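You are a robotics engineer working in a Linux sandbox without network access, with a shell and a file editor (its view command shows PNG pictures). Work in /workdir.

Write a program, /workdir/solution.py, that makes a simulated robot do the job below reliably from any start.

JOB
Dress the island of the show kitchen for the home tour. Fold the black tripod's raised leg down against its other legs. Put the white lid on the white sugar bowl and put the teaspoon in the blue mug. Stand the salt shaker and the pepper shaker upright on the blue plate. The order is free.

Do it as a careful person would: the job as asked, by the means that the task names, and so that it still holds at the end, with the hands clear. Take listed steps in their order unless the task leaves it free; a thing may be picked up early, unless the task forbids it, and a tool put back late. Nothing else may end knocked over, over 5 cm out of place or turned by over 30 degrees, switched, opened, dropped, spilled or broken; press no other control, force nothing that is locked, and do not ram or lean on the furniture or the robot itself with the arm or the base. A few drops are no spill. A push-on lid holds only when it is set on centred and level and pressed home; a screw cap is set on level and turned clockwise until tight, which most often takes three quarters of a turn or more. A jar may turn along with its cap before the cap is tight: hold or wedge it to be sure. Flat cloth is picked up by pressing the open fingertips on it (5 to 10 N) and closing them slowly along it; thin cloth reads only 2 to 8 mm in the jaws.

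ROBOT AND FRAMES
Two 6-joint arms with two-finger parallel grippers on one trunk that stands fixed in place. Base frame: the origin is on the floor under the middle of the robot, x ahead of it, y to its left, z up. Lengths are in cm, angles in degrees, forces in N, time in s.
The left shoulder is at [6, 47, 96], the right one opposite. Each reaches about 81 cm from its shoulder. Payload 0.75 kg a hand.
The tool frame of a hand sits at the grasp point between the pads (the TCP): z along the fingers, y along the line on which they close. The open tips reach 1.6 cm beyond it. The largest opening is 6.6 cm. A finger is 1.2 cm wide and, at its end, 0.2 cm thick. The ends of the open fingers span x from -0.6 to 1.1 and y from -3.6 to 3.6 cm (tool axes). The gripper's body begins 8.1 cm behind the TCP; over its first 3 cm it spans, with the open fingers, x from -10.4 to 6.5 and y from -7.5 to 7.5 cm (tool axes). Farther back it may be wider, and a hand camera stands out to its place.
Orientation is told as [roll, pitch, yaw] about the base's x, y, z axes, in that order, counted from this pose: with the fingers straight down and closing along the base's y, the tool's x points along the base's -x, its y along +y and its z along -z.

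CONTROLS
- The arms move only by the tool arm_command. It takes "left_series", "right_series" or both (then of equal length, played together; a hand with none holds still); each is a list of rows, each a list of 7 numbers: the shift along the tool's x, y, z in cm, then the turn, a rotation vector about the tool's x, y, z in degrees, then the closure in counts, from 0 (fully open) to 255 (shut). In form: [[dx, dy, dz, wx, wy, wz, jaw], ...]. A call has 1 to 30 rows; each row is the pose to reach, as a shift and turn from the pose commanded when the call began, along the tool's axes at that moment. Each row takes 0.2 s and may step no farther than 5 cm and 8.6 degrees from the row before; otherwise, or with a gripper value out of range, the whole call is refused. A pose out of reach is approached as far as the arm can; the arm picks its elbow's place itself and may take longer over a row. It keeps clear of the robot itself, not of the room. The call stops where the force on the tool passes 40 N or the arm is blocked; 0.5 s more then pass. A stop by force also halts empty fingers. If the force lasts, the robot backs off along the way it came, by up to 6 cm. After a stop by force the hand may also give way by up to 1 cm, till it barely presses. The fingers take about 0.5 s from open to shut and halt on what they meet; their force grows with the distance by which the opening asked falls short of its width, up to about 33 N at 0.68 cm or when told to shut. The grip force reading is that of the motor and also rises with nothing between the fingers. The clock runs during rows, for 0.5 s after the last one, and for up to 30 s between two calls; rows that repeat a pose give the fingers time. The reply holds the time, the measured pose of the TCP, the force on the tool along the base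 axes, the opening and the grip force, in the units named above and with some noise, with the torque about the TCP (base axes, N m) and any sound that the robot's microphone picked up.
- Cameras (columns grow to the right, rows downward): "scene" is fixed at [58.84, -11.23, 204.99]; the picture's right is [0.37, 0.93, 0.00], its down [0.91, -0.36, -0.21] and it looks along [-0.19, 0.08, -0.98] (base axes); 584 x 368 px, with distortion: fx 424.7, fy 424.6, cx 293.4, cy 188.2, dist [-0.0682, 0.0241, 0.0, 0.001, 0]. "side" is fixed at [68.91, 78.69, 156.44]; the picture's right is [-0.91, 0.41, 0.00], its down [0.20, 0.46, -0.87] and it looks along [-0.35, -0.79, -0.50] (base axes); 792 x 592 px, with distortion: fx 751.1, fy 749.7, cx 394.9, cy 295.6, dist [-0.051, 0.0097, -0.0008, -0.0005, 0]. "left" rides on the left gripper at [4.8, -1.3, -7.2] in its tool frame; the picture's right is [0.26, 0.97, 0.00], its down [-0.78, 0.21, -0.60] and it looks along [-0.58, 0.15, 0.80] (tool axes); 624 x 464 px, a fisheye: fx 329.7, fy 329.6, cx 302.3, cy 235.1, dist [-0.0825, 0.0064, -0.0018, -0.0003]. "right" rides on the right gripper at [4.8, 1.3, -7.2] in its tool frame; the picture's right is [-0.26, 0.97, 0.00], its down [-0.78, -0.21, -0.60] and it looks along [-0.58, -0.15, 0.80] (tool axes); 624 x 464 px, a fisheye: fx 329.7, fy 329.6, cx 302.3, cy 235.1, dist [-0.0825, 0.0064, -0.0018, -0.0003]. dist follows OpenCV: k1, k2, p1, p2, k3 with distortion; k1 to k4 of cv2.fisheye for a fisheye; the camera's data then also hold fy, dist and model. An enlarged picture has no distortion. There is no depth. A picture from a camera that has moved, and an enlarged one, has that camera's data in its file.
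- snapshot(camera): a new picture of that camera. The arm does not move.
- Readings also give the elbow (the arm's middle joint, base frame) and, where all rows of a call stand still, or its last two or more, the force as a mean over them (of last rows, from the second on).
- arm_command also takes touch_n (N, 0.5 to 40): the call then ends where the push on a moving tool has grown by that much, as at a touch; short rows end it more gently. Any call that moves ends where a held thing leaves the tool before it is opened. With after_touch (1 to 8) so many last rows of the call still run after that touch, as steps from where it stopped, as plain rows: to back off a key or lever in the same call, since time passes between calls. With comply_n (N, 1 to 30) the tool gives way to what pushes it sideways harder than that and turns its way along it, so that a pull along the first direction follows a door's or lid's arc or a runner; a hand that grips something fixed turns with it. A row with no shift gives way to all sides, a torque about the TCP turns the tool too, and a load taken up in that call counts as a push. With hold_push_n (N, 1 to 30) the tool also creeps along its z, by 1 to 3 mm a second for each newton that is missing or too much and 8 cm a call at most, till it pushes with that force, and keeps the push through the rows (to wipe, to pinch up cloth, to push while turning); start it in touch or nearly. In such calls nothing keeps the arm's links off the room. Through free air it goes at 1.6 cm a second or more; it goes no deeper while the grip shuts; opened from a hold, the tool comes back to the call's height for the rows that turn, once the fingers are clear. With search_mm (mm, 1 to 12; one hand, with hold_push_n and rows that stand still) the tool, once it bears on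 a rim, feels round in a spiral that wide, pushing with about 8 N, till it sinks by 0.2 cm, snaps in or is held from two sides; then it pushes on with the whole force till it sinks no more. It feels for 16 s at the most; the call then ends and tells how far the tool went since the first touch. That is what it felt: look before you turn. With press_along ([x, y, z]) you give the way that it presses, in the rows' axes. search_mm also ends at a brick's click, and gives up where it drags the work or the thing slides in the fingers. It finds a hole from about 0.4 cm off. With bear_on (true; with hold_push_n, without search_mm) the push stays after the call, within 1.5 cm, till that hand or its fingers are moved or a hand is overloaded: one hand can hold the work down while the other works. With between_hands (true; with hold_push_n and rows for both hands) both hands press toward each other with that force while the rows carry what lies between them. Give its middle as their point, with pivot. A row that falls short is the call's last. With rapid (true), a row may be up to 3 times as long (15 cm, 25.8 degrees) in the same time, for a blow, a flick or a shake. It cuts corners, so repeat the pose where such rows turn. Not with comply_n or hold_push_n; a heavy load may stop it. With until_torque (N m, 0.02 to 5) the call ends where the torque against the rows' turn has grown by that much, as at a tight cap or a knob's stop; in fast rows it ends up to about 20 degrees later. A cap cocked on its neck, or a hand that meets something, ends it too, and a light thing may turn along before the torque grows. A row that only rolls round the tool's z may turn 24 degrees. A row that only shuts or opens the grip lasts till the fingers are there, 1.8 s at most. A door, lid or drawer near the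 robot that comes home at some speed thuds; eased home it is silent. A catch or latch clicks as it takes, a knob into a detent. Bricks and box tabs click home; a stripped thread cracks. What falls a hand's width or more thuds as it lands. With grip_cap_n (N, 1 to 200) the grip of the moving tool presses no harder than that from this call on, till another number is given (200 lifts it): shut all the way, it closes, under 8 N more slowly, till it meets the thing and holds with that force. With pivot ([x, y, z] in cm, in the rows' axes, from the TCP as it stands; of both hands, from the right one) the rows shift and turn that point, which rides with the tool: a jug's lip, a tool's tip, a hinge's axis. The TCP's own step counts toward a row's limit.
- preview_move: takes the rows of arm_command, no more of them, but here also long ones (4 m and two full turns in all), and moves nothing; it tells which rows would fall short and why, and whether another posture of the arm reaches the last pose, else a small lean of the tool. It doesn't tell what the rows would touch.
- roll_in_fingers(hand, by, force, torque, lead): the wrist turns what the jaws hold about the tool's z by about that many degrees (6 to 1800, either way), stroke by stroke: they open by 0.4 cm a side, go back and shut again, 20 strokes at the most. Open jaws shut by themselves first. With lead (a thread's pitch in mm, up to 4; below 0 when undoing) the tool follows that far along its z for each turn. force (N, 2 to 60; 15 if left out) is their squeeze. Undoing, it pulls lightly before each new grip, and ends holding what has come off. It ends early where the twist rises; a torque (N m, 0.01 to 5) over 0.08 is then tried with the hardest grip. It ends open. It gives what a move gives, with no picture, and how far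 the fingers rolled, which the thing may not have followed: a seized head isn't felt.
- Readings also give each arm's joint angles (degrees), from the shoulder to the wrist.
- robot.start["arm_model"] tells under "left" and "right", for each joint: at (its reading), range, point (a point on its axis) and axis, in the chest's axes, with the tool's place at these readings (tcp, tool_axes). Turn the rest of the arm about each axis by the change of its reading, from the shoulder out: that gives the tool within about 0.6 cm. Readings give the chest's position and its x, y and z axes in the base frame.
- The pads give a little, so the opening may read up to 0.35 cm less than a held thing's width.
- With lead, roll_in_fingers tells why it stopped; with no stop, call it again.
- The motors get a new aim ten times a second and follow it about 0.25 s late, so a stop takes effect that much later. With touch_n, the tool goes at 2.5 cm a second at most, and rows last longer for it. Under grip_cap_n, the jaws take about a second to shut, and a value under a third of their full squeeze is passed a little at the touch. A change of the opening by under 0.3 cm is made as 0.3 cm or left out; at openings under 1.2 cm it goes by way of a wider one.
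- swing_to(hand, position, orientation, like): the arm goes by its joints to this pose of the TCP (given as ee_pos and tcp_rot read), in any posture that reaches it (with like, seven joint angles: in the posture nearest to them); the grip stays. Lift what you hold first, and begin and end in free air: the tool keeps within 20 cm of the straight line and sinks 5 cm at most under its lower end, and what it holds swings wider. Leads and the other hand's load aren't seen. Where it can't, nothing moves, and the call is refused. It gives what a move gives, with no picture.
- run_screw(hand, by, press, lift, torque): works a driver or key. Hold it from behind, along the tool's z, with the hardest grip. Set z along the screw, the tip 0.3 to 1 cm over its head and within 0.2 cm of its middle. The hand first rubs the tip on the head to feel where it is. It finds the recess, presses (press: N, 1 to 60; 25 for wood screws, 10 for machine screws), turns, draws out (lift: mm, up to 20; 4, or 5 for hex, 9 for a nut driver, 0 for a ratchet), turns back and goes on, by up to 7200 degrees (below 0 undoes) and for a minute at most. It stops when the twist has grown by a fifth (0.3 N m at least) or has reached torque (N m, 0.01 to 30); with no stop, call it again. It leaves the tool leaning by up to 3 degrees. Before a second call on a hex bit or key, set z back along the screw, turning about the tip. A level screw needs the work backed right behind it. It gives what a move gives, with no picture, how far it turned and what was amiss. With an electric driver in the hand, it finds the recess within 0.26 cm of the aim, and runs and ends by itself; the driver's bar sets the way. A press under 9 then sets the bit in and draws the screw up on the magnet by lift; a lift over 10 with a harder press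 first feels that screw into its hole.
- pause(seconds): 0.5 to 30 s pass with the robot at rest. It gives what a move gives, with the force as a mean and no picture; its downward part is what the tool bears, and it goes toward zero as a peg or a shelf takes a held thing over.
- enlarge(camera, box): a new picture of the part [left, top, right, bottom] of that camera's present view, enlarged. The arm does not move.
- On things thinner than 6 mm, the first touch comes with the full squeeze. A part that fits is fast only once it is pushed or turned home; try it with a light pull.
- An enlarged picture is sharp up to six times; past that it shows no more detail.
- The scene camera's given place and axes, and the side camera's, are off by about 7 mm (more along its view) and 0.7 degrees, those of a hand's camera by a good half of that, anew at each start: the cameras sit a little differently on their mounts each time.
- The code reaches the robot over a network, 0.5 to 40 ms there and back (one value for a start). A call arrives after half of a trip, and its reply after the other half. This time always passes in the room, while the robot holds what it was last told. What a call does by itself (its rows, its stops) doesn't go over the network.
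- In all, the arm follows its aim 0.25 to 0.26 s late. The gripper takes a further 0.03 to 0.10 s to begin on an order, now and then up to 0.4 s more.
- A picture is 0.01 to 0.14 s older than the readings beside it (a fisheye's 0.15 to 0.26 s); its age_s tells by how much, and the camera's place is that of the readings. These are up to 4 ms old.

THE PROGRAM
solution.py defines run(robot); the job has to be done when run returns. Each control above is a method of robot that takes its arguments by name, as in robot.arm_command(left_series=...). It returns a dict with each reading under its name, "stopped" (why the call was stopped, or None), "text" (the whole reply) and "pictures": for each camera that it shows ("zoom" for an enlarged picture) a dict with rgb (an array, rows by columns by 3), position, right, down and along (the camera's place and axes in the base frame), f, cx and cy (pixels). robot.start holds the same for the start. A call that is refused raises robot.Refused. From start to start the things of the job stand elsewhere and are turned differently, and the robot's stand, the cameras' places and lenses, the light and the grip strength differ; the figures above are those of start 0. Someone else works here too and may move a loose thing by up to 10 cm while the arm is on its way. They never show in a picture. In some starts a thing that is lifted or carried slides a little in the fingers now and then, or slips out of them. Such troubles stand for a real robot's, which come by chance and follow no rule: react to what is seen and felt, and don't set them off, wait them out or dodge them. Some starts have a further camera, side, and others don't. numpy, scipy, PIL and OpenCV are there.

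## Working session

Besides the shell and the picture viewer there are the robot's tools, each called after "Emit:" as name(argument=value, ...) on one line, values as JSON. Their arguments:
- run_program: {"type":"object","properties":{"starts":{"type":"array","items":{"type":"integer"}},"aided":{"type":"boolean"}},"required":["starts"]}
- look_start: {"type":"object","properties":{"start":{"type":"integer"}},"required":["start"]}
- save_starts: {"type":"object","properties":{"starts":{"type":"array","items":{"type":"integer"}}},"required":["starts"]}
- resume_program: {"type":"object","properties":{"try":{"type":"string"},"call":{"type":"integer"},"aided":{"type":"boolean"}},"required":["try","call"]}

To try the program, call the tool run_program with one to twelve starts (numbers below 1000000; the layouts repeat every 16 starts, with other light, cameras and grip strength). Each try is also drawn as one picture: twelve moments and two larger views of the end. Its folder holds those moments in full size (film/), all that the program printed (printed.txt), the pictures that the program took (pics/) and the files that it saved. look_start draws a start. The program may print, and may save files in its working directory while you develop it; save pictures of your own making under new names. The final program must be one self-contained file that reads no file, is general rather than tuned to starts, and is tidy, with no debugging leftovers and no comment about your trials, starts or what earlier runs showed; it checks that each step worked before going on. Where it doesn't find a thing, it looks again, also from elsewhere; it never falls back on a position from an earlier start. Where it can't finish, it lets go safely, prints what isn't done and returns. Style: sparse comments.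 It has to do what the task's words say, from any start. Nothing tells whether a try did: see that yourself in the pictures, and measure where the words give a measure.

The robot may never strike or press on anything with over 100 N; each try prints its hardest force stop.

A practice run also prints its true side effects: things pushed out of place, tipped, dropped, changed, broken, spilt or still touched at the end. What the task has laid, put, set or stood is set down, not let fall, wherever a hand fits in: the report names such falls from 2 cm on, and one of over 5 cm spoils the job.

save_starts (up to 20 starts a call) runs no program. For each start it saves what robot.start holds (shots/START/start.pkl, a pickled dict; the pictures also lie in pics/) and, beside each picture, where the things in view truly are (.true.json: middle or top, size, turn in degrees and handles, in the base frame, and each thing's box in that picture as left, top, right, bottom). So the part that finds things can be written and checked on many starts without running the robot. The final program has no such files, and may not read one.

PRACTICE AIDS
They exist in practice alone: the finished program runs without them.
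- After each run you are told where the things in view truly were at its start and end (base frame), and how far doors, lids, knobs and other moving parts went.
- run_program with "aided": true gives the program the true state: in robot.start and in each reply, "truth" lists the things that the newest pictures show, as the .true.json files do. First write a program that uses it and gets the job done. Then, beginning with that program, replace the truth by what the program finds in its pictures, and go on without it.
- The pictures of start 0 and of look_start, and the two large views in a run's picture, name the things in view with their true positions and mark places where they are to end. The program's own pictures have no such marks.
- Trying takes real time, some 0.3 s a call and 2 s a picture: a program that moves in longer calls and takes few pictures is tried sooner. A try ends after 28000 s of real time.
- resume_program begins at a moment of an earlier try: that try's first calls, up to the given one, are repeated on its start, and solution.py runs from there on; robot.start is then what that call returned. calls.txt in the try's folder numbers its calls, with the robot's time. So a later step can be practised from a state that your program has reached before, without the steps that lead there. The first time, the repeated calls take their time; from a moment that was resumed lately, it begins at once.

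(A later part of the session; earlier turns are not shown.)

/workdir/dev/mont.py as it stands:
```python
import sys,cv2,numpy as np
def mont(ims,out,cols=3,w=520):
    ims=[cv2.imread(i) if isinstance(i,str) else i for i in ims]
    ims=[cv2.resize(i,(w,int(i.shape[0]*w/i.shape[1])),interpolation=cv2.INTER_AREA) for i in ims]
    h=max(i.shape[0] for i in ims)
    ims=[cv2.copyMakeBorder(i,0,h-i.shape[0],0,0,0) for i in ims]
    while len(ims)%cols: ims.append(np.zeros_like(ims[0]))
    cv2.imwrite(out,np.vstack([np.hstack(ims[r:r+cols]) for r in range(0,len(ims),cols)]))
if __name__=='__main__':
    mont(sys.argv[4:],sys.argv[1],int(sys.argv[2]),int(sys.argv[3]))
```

```bash
cd /workdir/dev; cat src/50_plan*
```

```text
# ---------------------------------------------------------------- planning

STAND_OFF, LIFT = 5.0, 1.8
PAD_X = 0.3
YAWS = range(0, 360, 15)


def grip_at(point, axes, depth):
    """The tool's pose, in a thing's frame, that has this point on the pads at tool z = depth."""
    return Pose(point - axes @ [PAD_X, 0, depth], axes)


def spoon_grip(lean, roll):
    """The handle's edges pinched with the fingertips, which lean toward the spoon's bowl."""
    height = 0.08 + 0.55 * math.sin(math.radians(abs(lean)))
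    return grip_at(np.array([-3.2, 0, height]), hand_axes(0, lean, roll), 1.6)


@dataclass
class Cargo:
    """A kind of thing to carry."""
    name: str
    shape: Shape
    spine: list  # two points on its long axis
    width: float
    held_gaps: tuple  # the least and the most that the fingers read while they hold it
    wide: float  # the openings to take it and to leave it
    loose: float
    slides: tuple  # how far it may slide along and across its spine, and pivot
    doubt: float  # by how much a fit must improve to show that it has
    slack: float  # how far from its place it may be let go
    grips: list  # (tool pose in its frame, cost) pairs


LID_CARGO = Cargo(
    "lid", LID, [(0, 0, 0), (0, 0, 4)], width=1.9, held_gaps=(0.7, 2.4), wide=4.6, loose=3.6,
    slides=(0.7, 0.9, 25), doubt=0.1, slack=0.35,
    grips=[(grip_at(KNOB_HEIGHT * UP, hand_axes(0, tilt), 0.75), ((tilt - 45) / 18) ** 2)
           for tilt in (15, 30, 45, 54, 62)])
SPOON_CARGO = Cargo(
    "teaspoon", SPOON, [(7, 0, 0.7), (-3.2, 0, 0.45)], width=0.8, held_gaps=(0.3, 1.2), wide=3.2, loose=2.4,
    slides=(2.5, 0.4, 30), doubt=0.2, slack=1.5,
    grips=[(spoon_grip(lean, roll), ((lean - 28) / 35) ** 2) for lean in (-35, -20, 0, 24, 35, 46) for roll in (0, 180)])
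SHAKER_CARGO = Cargo(
    "shaker", SHAKER, [(0, 0, 0), (0, 0, 5)], width=3.9, held_gaps=(2.5, 4.5), wide=FULL_GAP, loose=5.6,
    slides=(2.8, 0.9, 20), doubt=0.1, slack=0.7,
    grips=[(grip_at(height * UP, hand_axes(0, tilt), 0.3), ((tilt - 50) / 18) ** 2 + 1.5 * (height - 4))
           for height in (4.0, 4.8) for tilt in (32, 44, 54, 61, 67)])


@dataclass
class Goal:
    """Where a thing may go, as (pose, cost) pairs, and what it goes onto.

    It arrives hover away, pauses near away, and comes down halfway between upright and its stem.
    """
    places: list
    hover: float = LIFT
    near: float = 1.1
    holder: str = None
    stem: tuple = (0, 0, 0)

    def above(self, place, height):
        return place.shifted(height * unit(UP + place.R @ self.stem))


def upright_places(spot, cost=0.0):
    return [(Pose(spot, rot_z(yaw)), cost) for yaw in YAWS]


def on_bowl(arms, things):
    return Goal(upright_places(things.bowl.p + LID_SEAT * UP), hover=2.4, holder="bowl")


def in_mug(arms, things):
    """Bowl end just over the mug's floor, handle leaning toward the rim."""
    places = []
    for lean, short in itertools.product((-22, -12, 12, 22), (0.4, 1.0)):
        points = SPOON.points @ rot_y(90 - lean).T
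        height = MUG_FLOOR + short - points[:, 2].min()
        at_rim = points[np.abs(points[:, 2] + height - MUG_RIM).argmin(), 0]
        rest = Pose(np.array([-np.sign(lean) * (MUG_MOUTH - 1.6) - at_rim, 0, height]), rot_y(90 - lean))
        places += [(Pose(things.mug.p, rot_z(yaw)) @ rest, 0.5 * (abs(lean) < 20) + 4 * (short - 0.4)) for yaw in YAWS]
    return Goal(places, hover=11.0, near=9.5, holder="mug", stem=(-1, 0, 0))


def on_plate(arms, things):
    """Clear of a shaker that is on the plate already, or else leaving room for the second one opposite."""
    spots = [things.plate.p + rot_z(yaw) @ [2.9, 0, PLATE_FLOOR] for yaw in range(0, 360, 30)]
    standing = [shaker for shaker in things.shakers if things.on_plate(shaker)]
    places = []
    for spot, opposite in zip(spots, np.roll(spots, len(spots) // 2, 0)):
        if not standing:
            taken = things.obstacles(*things.shakers) + Obstacles.around(SHAKER, Pose(spot))
            goal = Goal(upright_places(opposite))
            later = [cost + stance.cost for arm, (grip, cost) in itertools.product(arms, SHAKER_CARGO.grips[1:5])
                     for stance in stances(arm, grip, goal, SHAKER_CARGO.loose, taken, keep=1)]
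            places += upright_places(spot, min(later, default=50))
        elif min(norm((spot - other.p)[:2]) for other in standing) > 2 * SHAKER_RADIUS + 0.9:
            places += upright_places(spot)
    return Goal(places, hover=4.0, holder="plate")


def free_places(cargo, source, things):
    """Poses on the bare counter round where a thing was found, no nearer to the edge than it was."""
    obstacles, outline = things.obstacles(source), cargo.shape.points[::7]
    edge = min(source.apply(outline)[:, 0].min(), things.mug.p[0] - 10 if things.mug else np.inf)
    places = []
    for x, y in itertools.product((0, 4, 9), range(-12, 13, 4)):
        for yaw in range(0, 360, 30):
            pose = Pose(np.r_[source.p[:2] + (x, y), TOP + 0.2], rot_z(heading(source.R[:, 0]) + yaw))
            points = pose.apply(outline)
            if points[:, 0].min() > edge - 0.3 and obstacles.clearance(points, floor=False) > 1.5:
                places.append((pose, math.hypot(x, y) / 12))
    return places


def backed(tool, by=STAND_OFF):
    return tool.shifted(-by * tool.R[:, 2])


def strain(q):
    """Grows as the arm stretches, the wrist straightens, or a joint nears its limit."""
    excess = [(57 - q[2]) / 9, (28 - q[4]) / 6, (q[4] - 112) / 6, (abs(q[3]) - 115) / 20, (abs(q[5]) - 145) / 15]
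    return np.square(np.maximum(excess, 0)).sum() + 0.3 * (q[3] / 90) ** 2 if q[2] > 34 else np.inf


def crowding(clearance, wanted=2.0, least=0.35):
    return 4 * (max(wanted - clearance, 0) / (wanted - least)) ** 2 if clearance > least else np.inf


@dataclass
class Stance:
    """A way to have the hand at a thing: the joints there, backed off, and above."""
    cost: float
    thing: Pose
    joints: list


def stances(arm, grip, goal, gap, obstacles, keep=6):
    """The best stances with this grip on a thing at any of the goal's places."""
    hand, found = hand_points(gap), []
    for pose, cost in goal.places:
        tool = pose @ grip
        q = arm.joints_for(tool)
        if q is not None and strain(q) < np.inf:
            joints = [q, arm.joints_for(backed(tool)), arm.joints_for(goal.above(pose, goal.hover) @ grip)]
            if all(other is not None and np.abs(other - q).max() < 50 for other in joints):
                found.append(Stance(cost + max(map(strain, joints)), pose, joints))
    best = []
    for stance in sorted(found, key=lambda stance: stance.cost):
        if len(best) >= keep and stance.cost > best[keep - 1].cost:
            break
        heights = (stance.thing @ grip).apply(hand)[:, 2] - TOP
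        clearance = min(obstacles.clearance(swept_points(arm, q, hand), floor=False) for q in stance.joints)
        stance.cost += crowding(clearance) + crowding(heights[hand[:, 2] < -3].min(), wanted=1.5, least=0.5)
        stance.cost += crowding(heights.min(), wanted=0, least=-0.15)
        best = sorted(best + [stance], key=lambda stance: stance.cost)
    return [stance for stance in best[:keep] if stance.cost < np.inf]


def laden(cargo, grip):
    """The outline of the hand with a thing in it."""
    return np.r_[hand_points(cargo.width), grip.inverse().apply(cargo.shape.points[::5])]


def wrist_turn(start, end):
    return (np.abs(start - end)[3:].max() / 120) ** 2


def carry_route(arm, cargo, grip, start, end, obstacles):
    """Low over the bare counter, and over things with room for the cargo to slide in the fingers."""
    return route(arm, start, end, obstacles.taller(1.0), laden(cargo, grip), level=cargo.shape.round)


@dataclass
class Transfer:
    cost: float
    arm: Arm
    source: Pose
    grip: Pose
    pick: Stance
    place: Stance
    goal: Goal
    approach: list = None


def picks_of(arm, cargo, grip, source, obstacles, keep=6):
    turns = [(source @ Pose(np.zeros(3), rot_z(yaw)), 0) for yaw in (YAWS if cargo.shape.round else [0])]
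    return stances(arm, grip, Goal(turns), cargo.wide, obstacles, keep)


def plan_transfer(arms, cargo, sources, goal, things):
    """The cheapest way to take one of the sources to the goal, or None."""
    options = []
    for source in sources:
        others = things.obstacles(source)
        for arm, (grip, cost) in itertools.product(arms, cargo.grips):
            picks = picks_of(arm, cargo, grip, source, others)
            ends = stances(arm, grip, goal, cargo.loose, others, keep=12) if picks else []
            options += [Transfer(cost + pick.cost + place.cost + wrist_turn(pick.joints[2], place.joints[2]),
                                 arm, source, grip, pick, place, goal) for pick in picks for place in ends]
    for option in sorted(options, key=lambda option: option.cost)[:150]:
        arm, pick, others = option.arm, option.pick, things.obstacles(option.source)
        if carry_route(arm, cargo, option.grip, pick.joints[2], option.place.joints[2], others):
            option.approach = route(arm, arm.read, pick.joints[1], things.obstacles(), hand_points(cargo.wide), 4.0)
            if option.approach:
                return option
    return None


def plan_staging(arms, cargo, source, goal, things):
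    """A way to lay a thing elsewhere on the counter, from where it is easy to take it to the goal."""
    others = things.obstacles(source)
    finishes = [(arm, grip, cost + end.cost) for arm, (grip, cost) in itertools.product(arms, cargo.grips)
                for end in stances(arm, grip, goal, cargo.loose, others, keep=1)]
    places = []
    for pose, cost in free_places(cargo, source, things):
        onward = [rest + pick.cost for arm, grip, rest in finishes
                  for pick in stances(arm, grip, Goal([(pose, 0)]), cargo.wide, others)]
        if onward:
            places.append((pose, cost + min(onward)))
    return plan_transfer(arms, cargo, [source], Goal(places), things)


def plan_delivery(arm, cargo, grip, goal, obstacles):
    """A stance at the goal for what the hand holds, and the way there."""
    ends = stances(arm, grip, goal, cargo.loose, obstacles, keep=25)
    for place in sorted(ends, key=lambda place: place.cost + wrist_turn(arm.read, place.joints[2])):
        path = carry_route(arm, cargo, grip, arm.read, place.joints[2], obstacles)
        if path:
            return place, path
    raise Trouble(f"no safe way found to set the {cargo.name} down")


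PRESS_LEVER = 8.0
WIDEST_OPENING = 56


def pressing(tripod, opening, axes, beyond=0.0):
    """The tool's pose with the shut fingertips on the upper leg's back, or this far beyond it."""
    leg = tripod @ leg_pose(opening)
    tips = np.concatenate([part[:4] for part in finger_parts(0) if part[0, 2] > 1.5]) @ axes.T
    lead = tips.mean(0) + leg.R[:, 2] * ((tips - tips.mean(0)) @ leg.R[:, 2]).min()
    return Pose(leg.apply([-PRESS_LEVER, 0, LEG_BACK - beyond]) - lead, axes)


def plan_fold(arms, things):
    """An arm, tool axes with which it can press the leg all the way down, and the way there."""
    tripod, hand, options = things.tripod, hand_points(0), []
    others = things.obstacles(tripod)
    openings = (min(things.opening + 8, WIDEST_OPENING), things.opening / 2, 0)
    for arm, yaw, tilt, roll in itertools.product(arms, YAWS, (0, 15, 30, 42), (0, 180)):
        axes = hand_axes(yaw, tilt, roll)
        joints = [arm.joints_for(pressing(tripod, opening, axes)) for opening in openings]
        if any(q is None for q in joints) or np.ptp(joints, axis=0).max() > 60:
            continue
        slant = max(angle_between(-axes[:, 2], (tripod @ leg_pose(opening)).R[:, 2]) for opening in openings)
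        cost = max(map(strain, joints)) + (slant / 45) ** 2
        for q, opening in zip(joints, openings):
            leg = Obstacles.around(LEG, tripod @ leg_pose(opening))
            cost += crowding(others.clearance(swept_points(arm, q, hand)))
            cost += crowding(leg.clearance(swept_points(arm, q, hand[hand[:, 2] < -3])), least=0)
        options.append((cost, arm, axes))
    for cost, arm, axes in sorted(options, key=lambda option: option[0])[:20]:
        entry = arm.joints_for(backed(pressing(tripod, openings[0], axes), 3))
        path = cost < np.inf and entry is not None and route(arm, arm.read, entry, things.obstacles(), hand, 4.0)
        if path:
            return arm, axes, path
    raise Trouble("no safe way found to the tripod's leg")
```

```bash
cd /workdir/dev; cat src/60_job*; cat t_log.py
```

```text
# ---------------------------------------------------------------- the job

# Tool position (left arm; mirrored for the right), turn from the arm's own direction, tilt and roll.
CALIBRATION_VIEWS = [(42, 25, 114, 0, 0, 0), (35, 35, 115, 30, 50, 0), (50, 35, 114, 75, 50, 0),
                     (35, 20, 114, 90, 40, -165), (35, 35, 115, 45, 50, -150), (55, 20, 115, 0, 50, 150),
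                     (35, 35, 115, -45, 40, 150), (40, 5, 114, -30, 50, 0)]
OVER_EVERYTHING = Obstacles(floor=TOP + 17.5)
OVER_THE_THINGS = Obstacles(floor=TOP + 10)
HOLDERS = {"bowl": BOWL, "mug": MUG, "plate": PLATE}
FOLDED = 4
AWKWARD = 14
RECOGNISED = 0.25


def parked(arm):
    return arm.joints_for(Pose(np.array([23, arm.outward * 64, 118.0]), hand_axes(arm.outward * 45, 0)))


def is_parked(arm):
    return norm(arm.pose.p - arm.true_pose(parked(arm)).p) < 3


def confirm(sights, name, shape, pose):
    """The pose of a thing that should still be about where it was found."""
    spread = [0.6, 0.6] if shape.round and pose.R[2, 2] > 0.9 else [0.6, 0.6, 5]
    x, score = search(sights, shape, on_counter(pose), spread)
    if score < RECOGNISED or (np.abs(x) > 1.5 * np.array(spread)).any():
        raise Moved(f"the {name} is not where it was")
    return on_counter(pose)(x)


@dataclass
class Load:
    """What a hand holds, where it was taken from, and its pose in the tool's frame."""
    arm: Arm
    cargo: Cargo
    source: Pose
    held: Pose

    @property
    def pose(self):
        return self.arm.pose @ self.held

    def tool_for(self, pose):
        return pose @ self.held.inverse()

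    def apart(self, one, other):
        return norm(one.apply(self.cargo.spine) - other.apply(self.cargo.spine)).max()

    def gripped(self):
        return self.cargo.held_gaps[0] < self.arm.gap < self.cargo.held_gaps[1]

    def measure(self, close, overhead):
        """Fit how the thing sits in the fingers; it counts as having slid only if a small shift does not do."""
        tool, shape, slides = self.arm.pose, self.cargo.shape, np.array(self.cargo.slides)
        sights = [close, overhead] if overhead.shown(shape, self.pose) > 80 else [close]
        shift, settled = search(sights, shape, self.pose.shifted, [0.25] * 3, tries=600)
        if settled > RECOGNISED:
            self.held = tool.inverse() @ self.pose.shifted(shift)

        foot, head = self.held.apply(self.cargo.spine)
        along, closing = unit((head - foot) * [1, 0, 1]), np.array([0.0, 1, 0])
        axes = np.array([along, np.cross(closing, along), closing])
        pivot = foot + along * (([PAD_X, 0, 0.8] - foot) @ along)

        def placing(x):
            x = np.r_[x, np.zeros(6 - len(x))]
            change = Pose(pivot + x[[0, 1, 3]] @ axes, from_rotvec(x[[5, 4, 2]] @ axes))
            return tool @ change @ self.held.shifted(-pivot)

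        sights = [close] if shape.round else sights
        best, to_beat = self.pose, max(fit_score(sights, shape, self.pose), RECOGNISED) + self.cargo.doubt
        for x, _ in search(sights, shape, placing, 0.2 * slides), wide_search(sights, shape, placing, slides):
            pose = placing(refine(sights, shape, placing, np.r_[x, 0, 0, 0], [*2 * slides, 0.4, 6, 6]))
            if fit_score(sights, shape, pose) > to_beat:
                best, to_beat = pose, fit_score(sights, shape, pose)
        self.held = tool.inverse() @ best


class Job:
    def __init__(self, robot):
        self.robot = robot
        self.arms = [Arm(robot, side) for side in ("left", "right")]
        self.scene = View(robot.start["pictures"]["scene"])
        self.grain = self.load = self.empty_mouth = None
        self.things, self.obstacles = Things(), OVER_EVERYTHING

    # ------------------------------------------------------------ looking

    def calibrate(self):
        for arm in self.arms:
            arm.swing(parked(arm))
        mosaic = overhead_mosaic(self.robot)
        grain, hand = GrainMap(mosaic), hand_points(FULL_GAP)
        for arm in self.arms:
            for x, y, z, turn, tilt, roll in CALIBRATION_VIEWS:
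                place = np.array([x, y * arm.outward, z], float)
                azimuth = heading(place - arm.shoulder) - turn * arm.outward
                q = arm.joints_for(Pose(place, hand_axes(azimuth, tilt, roll * arm.outward)))
                path = q is not None and route(arm, arm.read, q, OVER_EVERYTHING, hand)
                if path:
                    arm.hurry(path)
                    arm.look(grain, rough=True)
            self.park(arm)
        self.scene.pose = mosaic.pose.nudged(calibrate_overhead(self.arms, mosaic.pose))
        self.grain = GrainMap(mosaic.placed(self.scene.pose))

    def overview(self):
        return find_things(Survey(overhead_mosaic(self.robot).placed(self.scene.pose)), self.empty_mouth)

    def survey(self):
        for arm in self.arms:
            self.park(arm)
        self.things = self.overview()
        self.obstacles = self.things.obstacles()

    def glance(self, arm, point):
        """The edges in an enlarged overhead picture round a point, without the hand."""
        size = np.array(self.scene.rgb.shape[1::-1])
        span = size * 0.07 * self.scene.focal[0] / (self.scene.pose.p[2] - TOP)
        corner = np.clip(self.scene.project(point) - span / 2, 0, size - 1 - span)
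        picture = self.robot.enlarge(camera="scene", box=np.r_[corner, corner + span].tolist())["pictures"]["zoom"]
        return Edges(View(picture).placed(self.scene.pose)).without(HAND_PARTS + finger_parts(arm.gap), arm.pose)

    def close_up(self, arm):
        return Edges(arm.look(self.grain)).without(finger_parts(arm.gap), arm.pose)

    def watch(self, load):
        """Check the grip and measure the load; returns the pictures with the load masked."""
        if not load.gripped():
            raise Trouble(f"the {load.cargo.name} is not between the fingers")
        sights = [self.close_up(load.arm), self.glance(load.arm, load.pose.p)]
        load.measure(*sights)
        return [edges.without(load.cargo.shape.parts, load.pose) for edges in sights]

    # ------------------------------------------------------------ getting clear

    @staticmethod
    def rise(arm, floor, outline):
        """Lift the hand till the outline is over this height, or as far as the arm can."""
        needed = floor + 1 - arm.pose.apply(outline)[:, 2].min()
        for share in (1, 0.6, 0.3):
            q = raised(arm, arm.read, share * needed)
            path = q is not None and straight_path(arm, arm.read, q)
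            if path and needed > 0.5:
                return arm.follow(path)

    def park(self, arm):
        if not is_parked(arm):
            obstacles, hand = self.obstacles + OVER_THE_THINGS, hand_points(round(arm.gap, 1))
            self.rise(arm, obstacles.floor, hand)
            path = route(arm, arm.read, parked(arm), obstacles, hand, 3.0)
            if path:
                arm.hurry(path)
            else:
                self.rise(arm, OVER_EVERYTHING.floor, hand)
        if not arm.aim_known or not is_parked(arm):
            arm.swing(parked(arm))

    @staticmethod
    def withdraw(arm):
        """Back the fingers out along their own line, as far as the arm can."""
        for distance in (STAND_OFF, 3.0, 1.5):
            if arm.joints_for(backed(arm.pose, distance)) is not None:
                return arm.move(backed(arm.pose, distance), step=0.8)

    def recover(self):
        """Set down what is held and get the hands out from among the things."""
        for action in (self.put_back, self.lower_and_let_go):
            if self.load:
                with reported():
                    action(self.load)
        self.load = None
        for arm in self.arms:
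            if not is_parked(arm):
                with reported():
                    self.withdraw(arm)

    def put_back(self, load):
        if load.cargo.width > 1 and load.arm.gap < 0.3:
            self.load = None
            return
        self.deliver(load, Goal(free_places(load.cargo, load.source, self.things)))

    def lower_and_let_go(self, load):
        arm = load.arm
        drop = self.obstacles.drop(arm.pose.apply(laden(load.cargo, load.held.inverse())))
        with reported():
            arm.move(arm.pose.shifted(-max(drop - 0.2, 0) * UP), step=0.5, learn=False)
        self.let_go(load)

    # ------------------------------------------------------------ the steps

    def fold_leg(self):
        arm, axes, path = plan_fold(self.arms, self.things)
        arm.open_to(0)
        arm.hurry(path)
        tripod = self.things.tripod
        tripod = confirm([self.glance(arm, tripod.apply([6, 0, 3]))], "tripod", TRIPOD, tripod)
        widest = min(self.things.opening + 8, WIDEST_OPENING)
        arm.move(pressing(tripod, widest, axes), within=0.2)
        tripod = confirm([self.glance(arm, tripod.apply([6, 0, 3]))], "tripod", TRIPOD, tripod)
        arc = [arm.joints_for(pressing(tripod, opening, axes)) for opening in np.linspace(widest, 0, 24)]
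        if any(q is None for q in arc):
            raise Trouble("the tripod's leg is out of reach")
        arm.follow(arc, learn=False)
        arm.move(pressing(tripod, 0, axes, beyond=0.5), step=0.3, learn=False)
        arm.move(backed(pressing(tripod, 15, axes), 2), learn=False)

    def take(self, cargo, plan):
        """Close in on a thing, looking again at each stage, then grasp and lift it."""
        arm, thing = plan.arm, plan.pick.thing
        arm.open_to(cargo.wide)
        arm.hurry(plan.approach)
        thing = confirm([self.close_up(arm), self.glance(arm, thing.p)], cargo.name, cargo.shape, thing)
        for distance, step, within in ((1.4, 1.0, 0.2), (0, 0.4, 0.12)):
            arm.move(backed(thing @ plan.grip, distance), step, within)
            thing = confirm([self.close_up(arm)], cargo.name, cargo.shape, thing)
        if norm((thing @ plan.grip).p - arm.pose.p) > 0.3:
            arm.move(thing @ plan.grip, step=0.4, within=0.15)
        arm.open_to(cargo.width + 0.6, rows=4)
        arm.open_to(0)
        load = Load(arm, cargo, plan.source, arm.pose.inverse() @ thing)
        if not load.gripped():
            arm.open_to(cargo.wide, rows=3)
            raise Trouble(f"the fingers missed the {cargo.name}")
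        self.load, self.obstacles = load, self.things.obstacles(plan.source)
        arm.move(arm.pose.shifted(LIFT * UP), step=0.6)
        self.watch(load)
        return load

    def holder_shift(self, sights, name):
        """How far the thing that takes the load has shifted since the survey."""
        before = getattr(self.things, name)
        shift = confirm(sights, name, HOLDERS[name], before).p - before.p
        return shift if norm(shift) > 0.15 else np.zeros(3)

    def set_down(self, load, goal, place):
        """Lower a load from above its place in stages; tells whether it has come to rest there."""
        arm, planned, target = load.arm, load.held, place
        for height in (goal.near, 0):
            sights = self.watch(load)
            if load.apart(load.held, planned) > 0.6:
                return False
            if goal.holder:
                target = place.shifted(self.holder_shift(sights, goal.holder))
            arm.move(load.tool_for(goal.above(target, max(height, goal.near))), within=0.3 * load.cargo.slack)
        arm.move(load.tool_for(target).shifted(-0.1 * UP), step=max(0.25, goal.near / 15), learn=False)
        sights = self.watch(load)
        if goal.holder:
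            target = place.shifted(self.holder_shift(sights, goal.holder))
        return load.apart(load.pose, target) < load.cargo.slack

    def deliver(self, load, goal):
        """Carry a load to a goal and set it down; when it slides in the fingers, the way is planned anew."""
        arm = load.arm
        for _ in range(5):
            place, path = plan_delivery(arm, load.cargo, load.held.inverse(), goal, self.obstacles)
            arm.follow(path)
            over = arm.pose
            try:
                if self.set_down(load, goal, place.thing):
                    return self.let_go(load)
            finally:
                if self.load and norm(over.p - arm.pose.p) > 0.5:
                    arm.move(Pose(over.p, arm.pose.R), step=0.6)
        raise Trouble(f"the {load.cargo.name} does not come to rest")

    def let_go(self, load):
        arm, cargo = load.arm, load.cargo
        self.obstacles += Obstacles.around(cargo.shape, load.pose)
        arm.open_to(max(arm.gap, 0.9) + 0.5)
        self.load = None
        arm.open_to(cargo.loose, rows=2)
        self.withdraw(arm)

    def find_again(self, load, name):
        """Look for a holder that has been moved, if need be with the hand taken back out of the view."""
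        arm, things = load.arm, self.things
        seen = self.overview()
        if getattr(seen, name) is None:
            height = HOLDERS[name].points[:, 2].max()
            goal = Goal(free_places(load.cargo, load.source, things), hover=height + 2)
            obstacles = self.obstacles + Obstacles(floor=TOP + height)
            arm.follow(plan_delivery(arm, load.cargo, load.held.inverse(), goal, obstacles)[1])
            seen = self.overview()
        if getattr(seen, name) is None:
            raise Trouble(f"the {name} is not to be seen")
        things.shakers = [shaker for shaker in things.shakers if shaker is load.source or not things.on_plate(shaker)]
        things.shakers += [shaker for shaker in seen.shakers
                           if seen.on_plate(shaker) and norm((shaker.p - load.pose.p)[:2]) > 2 * SHAKER_RADIUS]
        setattr(things, name, getattr(seen, name))
        self.obstacles = things.obstacles(load.source)

    def carry(self, cargo, sources, aim):
        goal = aim(self.arms, self.things)
        plan = plan_transfer(self.arms, cargo, sources, goal, self.things)
        if plan is None or plan.cost > AWKWARD:
            staged = plan_staging(self.arms, cargo, sources[0], goal, self.things)
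            plan = staged if staged and (plan is None or staged.cost < plan.cost - 3) else plan
        if plan is None:
            raise Trouble(f"no safe way found to carry the {cargo.name}")
        load = self.take(cargo, plan)
        try:
            self.deliver(load, plan.goal)
        except Moved:
            self.find_again(load, goal.holder)
            self.deliver(load, aim(self.arms, self.things))

    def place_lid(self):
        self.carry(LID_CARGO, [self.things.lid], on_bowl)

    def place_spoon(self):
        self.empty_mouth = self.things.mouth
        self.carry(SPOON_CARGO, [self.things.spoon], in_mug)

    def place_shaker(self):
        self.carry(SHAKER_CARGO, self.things.loose_shakers(), on_plate)

    def open_steps(self):
        """Each step that is not done yet, with its action if the things for it have been found."""
        things = self.things
        standing = len(things.shakers) - len(things.loose_shakers())
        steps = [("fold the tripod's leg", things.tripod and things.opening <= FOLDED, things.tripod, self.fold_leg),
                 ("put the lid on the bowl", things.covered, things.lid and things.bowl, self.place_lid),
                 ("put the teaspoon in the mug", things.filled, things.spoon and things.mug, self.place_spoon)]
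        steps += [(f"stand the {order} shaker on the plate", standing > k, things.loose_shakers() and things.plate,
                   self.place_shaker) for k, order in enumerate(("first", "second"))]
        return {name: action if ready else None for name, done, ready, action in steps if not done}

    def run(self):
        self.calibrate()
        tries = collections.Counter()
        while True:
            self.survey()
            steps = self.open_steps()
            name = next((name for name, action in steps.items() if action and tries[name] < 4), None)
            if name is None:
                return list(steps)
            tries[name] += 1
            try:
                steps[name]()
            except Trouble as trouble:
                print(f"Trying to {name}: {trouble}")
                self.recover()


def run(robot):
    undone = Job(robot).run()
    print("Not done: " + "; ".join(undone) if undone else "The island is dressed.")


# ---- development logging (not part of the final program)
import pickle as _pk, time as _tm, traceback as _tb
np.set_printoptions(precision=2, suppress=True, linewidth=200)
_LOG = {"n": 0, "t0": _tm.time(), "rec": [], "clock": 0}
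def _log(*a):
    with open("log.txt", "a") as f: print("%4d/%4d" % (_tm.time() - _LOG["t0"], _LOG["clock"]), *a, file=f)
def _wrap(owner, name, after):
    get = (lambda: globals()[name]) if owner is None else (lambda: owner.__dict__[name])
    raw = get(); static = isinstance(raw, staticmethod); fn = raw.__func__ if static else raw
    def w(*a, **k):
        try: r = fn(*a, **k)
        except Trouble as e:
            if not getattr(e, "seen", 0): _log("TROUBLE in", name, e); e.seen = 1
            raise
        after(r, *a, **k); return r
    if owner is None: globals()[name] = w
    else: setattr(owner, name, staticmethod(w) if static else w)
def _name(shape): return next((k for k, v in globals().items() if v is shape), "?")
def _tr(r, arm, reply):
    _LOG["clock"] = reply.get("clock", 0); arm.force = np.array(reply[arm.side + "_contact_force"]); arm.gf = reply[arm.side + "_grasp_force"]
_wrap(Arm, "take_readings", _tr)
_wrap(Arm, "command", lambda *a, **k: None)
_wrap(Arm, "line", lambda *a, **k: None)
_wrap(Arm, "follow", lambda r, arm, path, learn=True: _log("   follow", arm.side[0], len(path), "at", arm.pose.p, "err", (arm.pose.p - arm.true_pose(path[-1]).p), "q", arm.read.round().astype(int), "F", arm.force.round().astype(int), "gap", arm.gap))
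_wrap(Arm, "open_to", lambda r, arm, gap, rows=1: _log("   jaw", round(gap, 2), "->", arm.gap, arm.gf))
def _shot(sights, shape, pose, tag):
    ns = []
    for edges in sights:
        _LOG["n"] += 1; v = edges.view; ns.append(_LOG["n"])
        im = np.ascontiguousarray(v.rgb[..., ::-1]); im = (255 * (im / 255.) ** .75).astype(np.uint8)
        cv2.drawContours(im, cv2.findContours(edges.hidden, cv2.RETR_LIST, cv2.CHAIN_APPROX_NONE)[0], -1, (255, 128, 0), 1)
        px = v.project(pose.apply(edges.outline(shape, pose)[0][::3]))
        for p in px[edges.visible(px)]: cv2.circle(im, (int(round(p[0])), int(round(p[1]))), 1, (0, 0, 255), -1)
        cv2.putText(im, "%d %s" % (_LOG["n"], tag), (5, 20), 0, .6, (0, 255, 0), 2)
        cv2.imwrite("v%03d.jpg" % _LOG["n"], im)
        _pk.dump(dict(view=v.__dict__ | {"pose": (v.pose.p, v.pose.R), "rgb": cv2.imencode(".jpg", v.rgb, [1, 96])[1]}, hidden=np.packbits(edges.hidden), shape=_name(shape), pose=(pose.p, pose.R), tag=tag), open("v%03d.pkl" % _LOG["n"], "wb"))
    return "#" + ",".join(map(str, ns))
def _scores(sights, shape, pose): return np.array([fit_score([e], shape, pose) for e in sights])
_confirm = confirm
def confirm(sights, name, shape, pose, *a):
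    try: r = _confirm(sights, name, shape, pose, *a)
    except Trouble as e:
        _log("  confirm FAILED", name, _shot(sights, shape, pose, name + " failed"), _scores(sights, shape, pose)); e.seen = 1
        raise
    _log("  confirm", name, _shot(sights, shape, r, name), _scores(sights, shape, r), "shift", (r.p - pose.p)[:2], round(norm(to_rotvec(r.R @ pose.R.T)), 1))
    return r
_measure = Load.measure
def _m(load, sights):
    before = load.pose; _measure(load, sights); w = load.pose; sh = load.cargo.shape
    _log("  held", load.cargo.name, _shot(sights, sh, w, "held"), _scores(sights, sh, before), "->", _scores(sights, sh, w), "moved", w.p - before.p, "turn %.1f" % norm(to_rotvec(w.R @ before.R.T)), "at", w.p, "axis", unit(w.R @ np.diff(load.cargo.spine, axis=0)[0]), "gap", load.arm.gap)
Load.measure = _m
def _things(r, survey, *a):
    _LOG["n"] += 1
    cv2.imwrite("s%03d.jpg" % _LOG["n"], survey.view.rgb[..., ::-1], [1, 95])
    _pk.dump(survey.view.__dict__ | {"pose": (survey.view.pose.p, survey.view.pose.R), "rgb": None}, open("s%03d.pkl" % _LOG["n"], "wb"))
    _log("SURVEY #%d" % _LOG["n"], {k: (v.p[:2].round(2).tolist() if isinstance(v, Pose) else [s.p.round(2).tolist() for s in v] if isinstance(v, list) else v) for k, v in r.__dict__.items() if k not in ("clutter", "mouth")})
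_wrap(None, "find_things", _things)
_wrap(None, "plan_transfer", lambda r, arms, cargo, src, goal, th: _log("PLAN", cargo.name, goal.holder, r and (r.arm.side, round(r.cost, 1), round(angle_between((r.pick.thing @ r.grip).R[:, 2], -UP)))))
_wrap(None, "plan_delivery", lambda r, *a: _log("DELIVER", r[0].thing.p, round(r[0].cost, 1), len(r[1])))
_wrap(Job, "set_down", lambda r, job, load, goal, place: _log("  SET_DOWN", r, "apart %.2f" % load.apart(load.pose, place)))
_wrap(Job, "watch", lambda *a: None)
_wrap(Job, "take", lambda *a: None)
_wrap(None, "plan_fold", lambda r, *a: _log("FOLD", r[0].side))
def _cal(r, job):
    _log("CALIBRATED", [len(a.sightings) for a in job.arms], np.array([a.sight_errors(a.calibration).std() for a in job.arms]))
    _pk.dump([a.calibration for a in job.arms], open("cal.pkl", "wb"))
_wrap(Job, "calibrate", _cal)
_run = run
def run(robot):
    try: _run(robot)
    except Exception: _log(_tb.format_exc()); print(_tb.format_exc()[-600:])
    _log("END", _tm.strftime("%H:%M:%S", _tm.gmtime(_LOG["t0"])), _tm.strftime("%H:%M:%S", _tm.gmtime()))
```

```bash
cd /workdir/dev; cat lib.py t_meas.py t_plan.py t_cal5.py ed.py; ls ../runs ../runs/013 ../runs/013/* | head -80
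```

```text
"""dev helper: load the sources as one module and rebuild saved data"""
import glob,pickle,json,sys,types
sys.path.insert(0,'/workdir/dev')
src=''.join(open(f).read() for f in sorted(glob.glob('/workdir/dev/src/[0-9]*.py')))
open('/tmp/allsrc.py','w').write(src)
sys.path.insert(0,'/tmp')
from allsrc import *
import allsrc
from mont import mont
np.set_printoptions(precision=2,suppress=True,linewidth=170)
def mkview(d):
    v=View.__new__(View); v.__dict__.update(d); v.pose=Pose(*d['pose']); return v
def truth(i):
    T={}
    for f in glob.glob(f'/workdir/shots/{i%16}/pics/*.true.json'):
        for t in json.load(open(f))['things']: T[t['name']]=t
    return T
def load(folder):
    D=pickle.load(open(f'/workdir/runs/{folder}/data.pkl','rb'))
    m=mkview(D['mosaic']); m.pose=m.pose.nudged(D['change']); D['m']=m
    return D
def bgr(x): return np.ascontiguousarray(x[...,::-1])
def crop(view,point,half,scale):
    c=view.project(point); M=np.array([[scale,0,half*scale-scale*c[0]],[0,scale,half*scale-scale*c[1]]],float)
    im=cv2.warpAffine(view.rgb,M,(int(2*half*scale),)*2,flags=cv2.INTER_CUBIC)
    return bgr(im),(lambda P: view.project(P)*scale+M[:,2])
def dots(im,px,col=(0,0,255),r=1):
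    for p in np.reshape(px,(-1,2)):
        if np.isfinite(p).all() and abs(p).max()<1e5: cv2.circle(im,(int(round(p[0])),int(round(p[1]))),r,col,-1)
FOLD={0:'008_start0',**{i:f'009_start{i}' for i in range(1,9)},**{i:f'010_start{i}' for i in range(9,16)}}
def circle(c,r,z,n=48):
    a=np.linspace(0,2*np.pi,n,endpoint=False); return np.c_[c[0]+r*np.cos(a),c[1]+r*np.sin(a),np.full(n,z)]
def mugaxis(T):
    t=T['mug']; a=np.radians(t['yaw']); return np.array(t['centre'][:2])-1.85*np.array([np.cos(a),np.sin(a)])
class Fake:
    def __init__(s,start): s.start=start
def arms_of(D):
    arms=[Arm(Fake(D['start']),s) for s in ('left','right')]
    for a,c in zip(arms,D['cal']): a.calibration=c
    return arms
def plane(v,o,e1,e2,r1,r2,s,step=1):
    u=np.arange(*r1,s); z=np.arange(r2[1],r2[0],-s)
    G=o+u[None,:,None]*e1+z[:,None,None]*e2
    im=bgr(v.sample(G)[0]).copy(); im=(255*(im/255.)**0.6).astype(np.uint8)
    for k in range(int(np.ceil(r1[0]/step))*step,int(r1[1])+1,step):
        for h in range(int(np.ceil(r2[0]/step))*step,int(r2[1])+1,step): cv2.drawMarker(im,(int((k-r1[0])/s),int((r2[1]-h)/s)),(0,0,255) if k%10 and h%10 else (0,255,0),cv2.MARKER_CROSS,7)
    return im
def gauge(i):
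    R,t=json.load(open(f'/workdir/runs/{FOLD[i%16]}/gauge.json')); return lambda c:np.array(R)@np.array(c)[:2]+t
def run_file(folder,kind,n):
    folder=glob.glob(f'/workdir/runs/*{folder}')[-1]
    return [f[:-4] for f in (f'{folder}/{kind}{n:03d}.pkl',f'{folder}/{kind}{n:02d}.pkl') if glob.glob(f)][0]
def survey_of(folder,n):
    f=run_file(folder,'s',n); v=mkview(pickle.load(open(f+'.pkl','rb'))); v.rgb=bgr(cv2.imread(f+'.jpg')); return Survey(v)
def edges_of(folder,n):
    d=pickle.load(open(run_file(folder,'v',n)+'.pkl','rb')); v=mkview(d['view'])
    if v.rgb.ndim<3: v.rgb=cv2.imdecode(v.rgb,1)
    h,w=v.rgb.shape[:2]
    return Edges(v,np.unpackbits(d['hidden'])[:h*w].reshape(h,w).copy()),Pose(*d['pose']),d
def pic(f):
    d=json.load(open(f[:-4]+'.json')); d['rgb']=bgr(cv2.imread(f)); return d
class Replay:
    """serves a run's saved pictures in order"""
    class Refused(Exception): pass
    def __init__(s,folder):
        s.folder=glob.glob(f'/workdir/runs/*{folder}')[-1]; n=int(s.folder.split('start')[-1])
        s.start=pickle.load(open(f'/workdir/shots/{n%16}/start.pkl','rb'))
        s.files=sorted(glob.glob(s.folder+'/pics/*.png'),key=lambda f:int(f.split('/')[-1].split('_')[0]))[4:]
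    def next(s,kind):
        while not s.files[0].endswith(kind+'.png'): s.files.pop(0)
        s.last=s.files.pop(0); return {'pictures':{kind:pic(s.last)}}
    def snapshot(s,camera): return s.next(camera)
    def enlarge(s,camera,box): return s.next('zoom')
from lib import *
import time
class A: pass
C={'LID':LID_CARGO,'SPOON':SPOON_CARGO,'SHAKER':SHAKER_CARGO}
only=sys.argv[2:] 
for folder in sorted(glob.glob('/workdir/runs/01[34]_*'))[int(sys.argv[1])::2]:
    name=folder.split('/')[-1]; r=Replay(name); cal=pickle.load(open(folder+'/cal.pkl','rb'))
    arms=[Arm(r,s) for s in ('left','right')]
    recs=[(int(f[-7:-4]),pickle.load(open(f,'rb'))) for f in sorted(glob.glob(folder+'/v*.pkl'))]
    side=[l.split()[3 if l.split()[1].isdigit() else 2] for l in []]
    def tool_of(d):
        v=mkview(d['view']); k=int(abs(v.centre[0]-r.start['pictures']['right']['cx'])<abs(v.centre[0]-r.start['pictures']['left']['cx']))
        cands=[v.pose@a.mount.nudged(c[9:15]).inverse() for a,c in zip(arms,cal)]
        return cands
    line=[];load=None
    for i,(n,d) in enumerate(recs):
        if not d['view']['fisheye'] or d['shape'] not in C or (only and d['shape'] not in only): continue
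        if d['tag']!='held':
            last=d; load=None; continue
        if load is None:
            P=Pose(*last['pose']); spine=P.apply(C[last['shape']].spine[0] if last['shape']!='SPOON' else [-3.2,0,.4])+UP*(3.1 if last['shape']=='LID' else 4*(last['shape']=='SHAKER'))
            k=int(np.argmin([abs(t.inverse().apply(spine)[1]) for t in tool_of(last)]))
            load=Load(A(),C[d['shape']],None,tool_of(last)[k].inverse()@P); line.append('\n  '+d['shape'])
        load.arm.pose=tool_of(d)[k]; e1,_,_=edges_of(name,n); e2,_,_=edges_of(name,n+1); b=load.pose
        load.measure(e1,e2); w=load.pose; sh=load.cargo.shape
        ax=lambda P:P.R@np.diff(load.cargo.spine,axis=0)[0]
        line.append('#%d %.2f/%.2f d%.2f'%(n,fit_score([e1],sh,w),fit_score([e2],sh,w),load.apart(b,w))+(' T%.0f'%angle_between(ax(b),ax(w)) if angle_between(ax(b),ax(w))>.5 else '')+';')
    print(name,*line,flush=True)
import sys,time; sys.path.insert(0,'/workdir/dev')
from lib import *
def tilt(R): return round(angle_between(R[:,2],-UP))
for i in range(int(sys.argv[1]),16,2):
    D=load(FOLD[i]); th=pickle.load(open(f'/workdir/dev/th{i}.pkl','rb')); arms=arms_of(D)
    for a in arms: a.read=parked(a)
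    th.opening=0; out=[]
    def go(cargo,src,aim):
        t=time.time(); goal=aim(arms,th)
        T=plan_transfer(arms,cargo,src,goal,th)
        if T is None or T.cost>14:
            S=plan_staging(arms,cargo,src[0],goal,th); out.append('STAGE %s %s'%(T and round(T.cost,1),S and round(S.cost,1)))
            if S is None: return
            th.spoon=S.place.thing; T=plan_transfer(arms,cargo,[th.spoon],goal,th)
        if T is None: out.append('FAIL'); return
        out.append('%s %s %.1f(%.1f %.1f) t%d/%d z%.1f %ds'%(cargo.name[:3],T.arm.side[0],T.cost,T.pick.cost,T.place.cost,tilt((T.pick.thing@T.grip).R),tilt((T.place.thing@T.grip).R),T.place.thing.p[2]-TOP if cargo is SPOON_CARGO else T.grip.p[2],time.time()-t))
        return T
    go(LID_CARGO,[th.lid],on_bowl); th.lid=None; th.covered=True
    go(SPOON_CARGO,[th.spoon],in_mug); th.spoon=None; th.filled=True
    for k in range(2):
        T=go(SHAKER_CARGO,th.loose_shakers(),on_plate)
        if T: th.shakers=[s for s in th.shakers if s is not T.source]+[Pose(T.place.thing.p)]
    print(i,' | '.join(out),flush=True)
from lib import *
import os,time
def cached(folder):
    f=f'/tmp/mosaic_{folder}.pkl'; r=Replay(folder)
    if not os.path.exists(f): pickle.dump(overhead_mosaic(r),open(f,'wb'))
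    return r,pickle.load(open(f,'rb'))
def per(a):
    e=a.sight_errors(a.calibration); o=[];k=0
    for _,r,_ in a.sightings: o.append(e[k:k+3*len(r)].std()); k+=3*len(r)
    return np.array(o)
def calibrated(folder,fresh=False):
    f=f'/tmp/cal5_{folder}.pkl'
    r,m=cached(folder); arms=[Arm(r,s) for s in ('left','right')]
    P={a.side:[a.picture() for k in range(8)] for a in arms}
    if fresh or not os.path.exists(f):
        cur=calibrate(arms,m,P)
        pickle.dump((cur,[(a.calibration,a.sightings) for a in arms]),open(f,'wb'))
    cur,c=pickle.load(open(f,'rb'))
    for a,(k,s) in zip(arms,c): a.calibration,a.sightings=k,s
    return r,m.placed(cur),arms
if __name__=='__main__':
    for folder in sorted(glob.glob('/workdir/runs/01[34]_*'))[int(sys.argv[1])::2]:
        folder=folder.split('/')[-1]; r,m,arms=calibrated(folder,True); print(folder,*[per(a) for a in arms],flush=True)
def sub(f,a,b,n=1):
    f='/workdir/dev/src/'+f; s=open(f).read(); assert s.count(a)==n,(f,a,s.count(a)); open(f,'w').write(s.replace(a,b))
def between(f,a,b,new):
    """replace from the start of a up to (not including) b"""
    f='/workdir/dev/src/'+f; s=open(f).read(); assert s.count(a)==1,(f,a,s.count(a)); i=s.index(a); j=s.index(b,i+len(a)) if b else len(s)
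    open(f,'w').write(s[:i]+new+s[j:])
../runs:
002_start0
003_start7
003_start9
004_start0
005_start0
006_start0
007_start12
008_start0
009_start1
009_start2
009_start3
009_start4
009_start5
009_start6
009_start7
009_start8
010_start10
010_start11
010_start12
010_start13
010_start14
010_start15
010_start9
011_start4
012_start5
013_start16
013_start24
014_start17
014_start18
014_start19
014_start20
014_start21
014_start22
014_start23
014_start25
014_start26
014_start27
014_start28
014_start29
015_start18
015_start23
015_start7ls: cannot access '../runs/013': No such file or directory
ls: cannot access '../runs/013/*': No such file or directory
```

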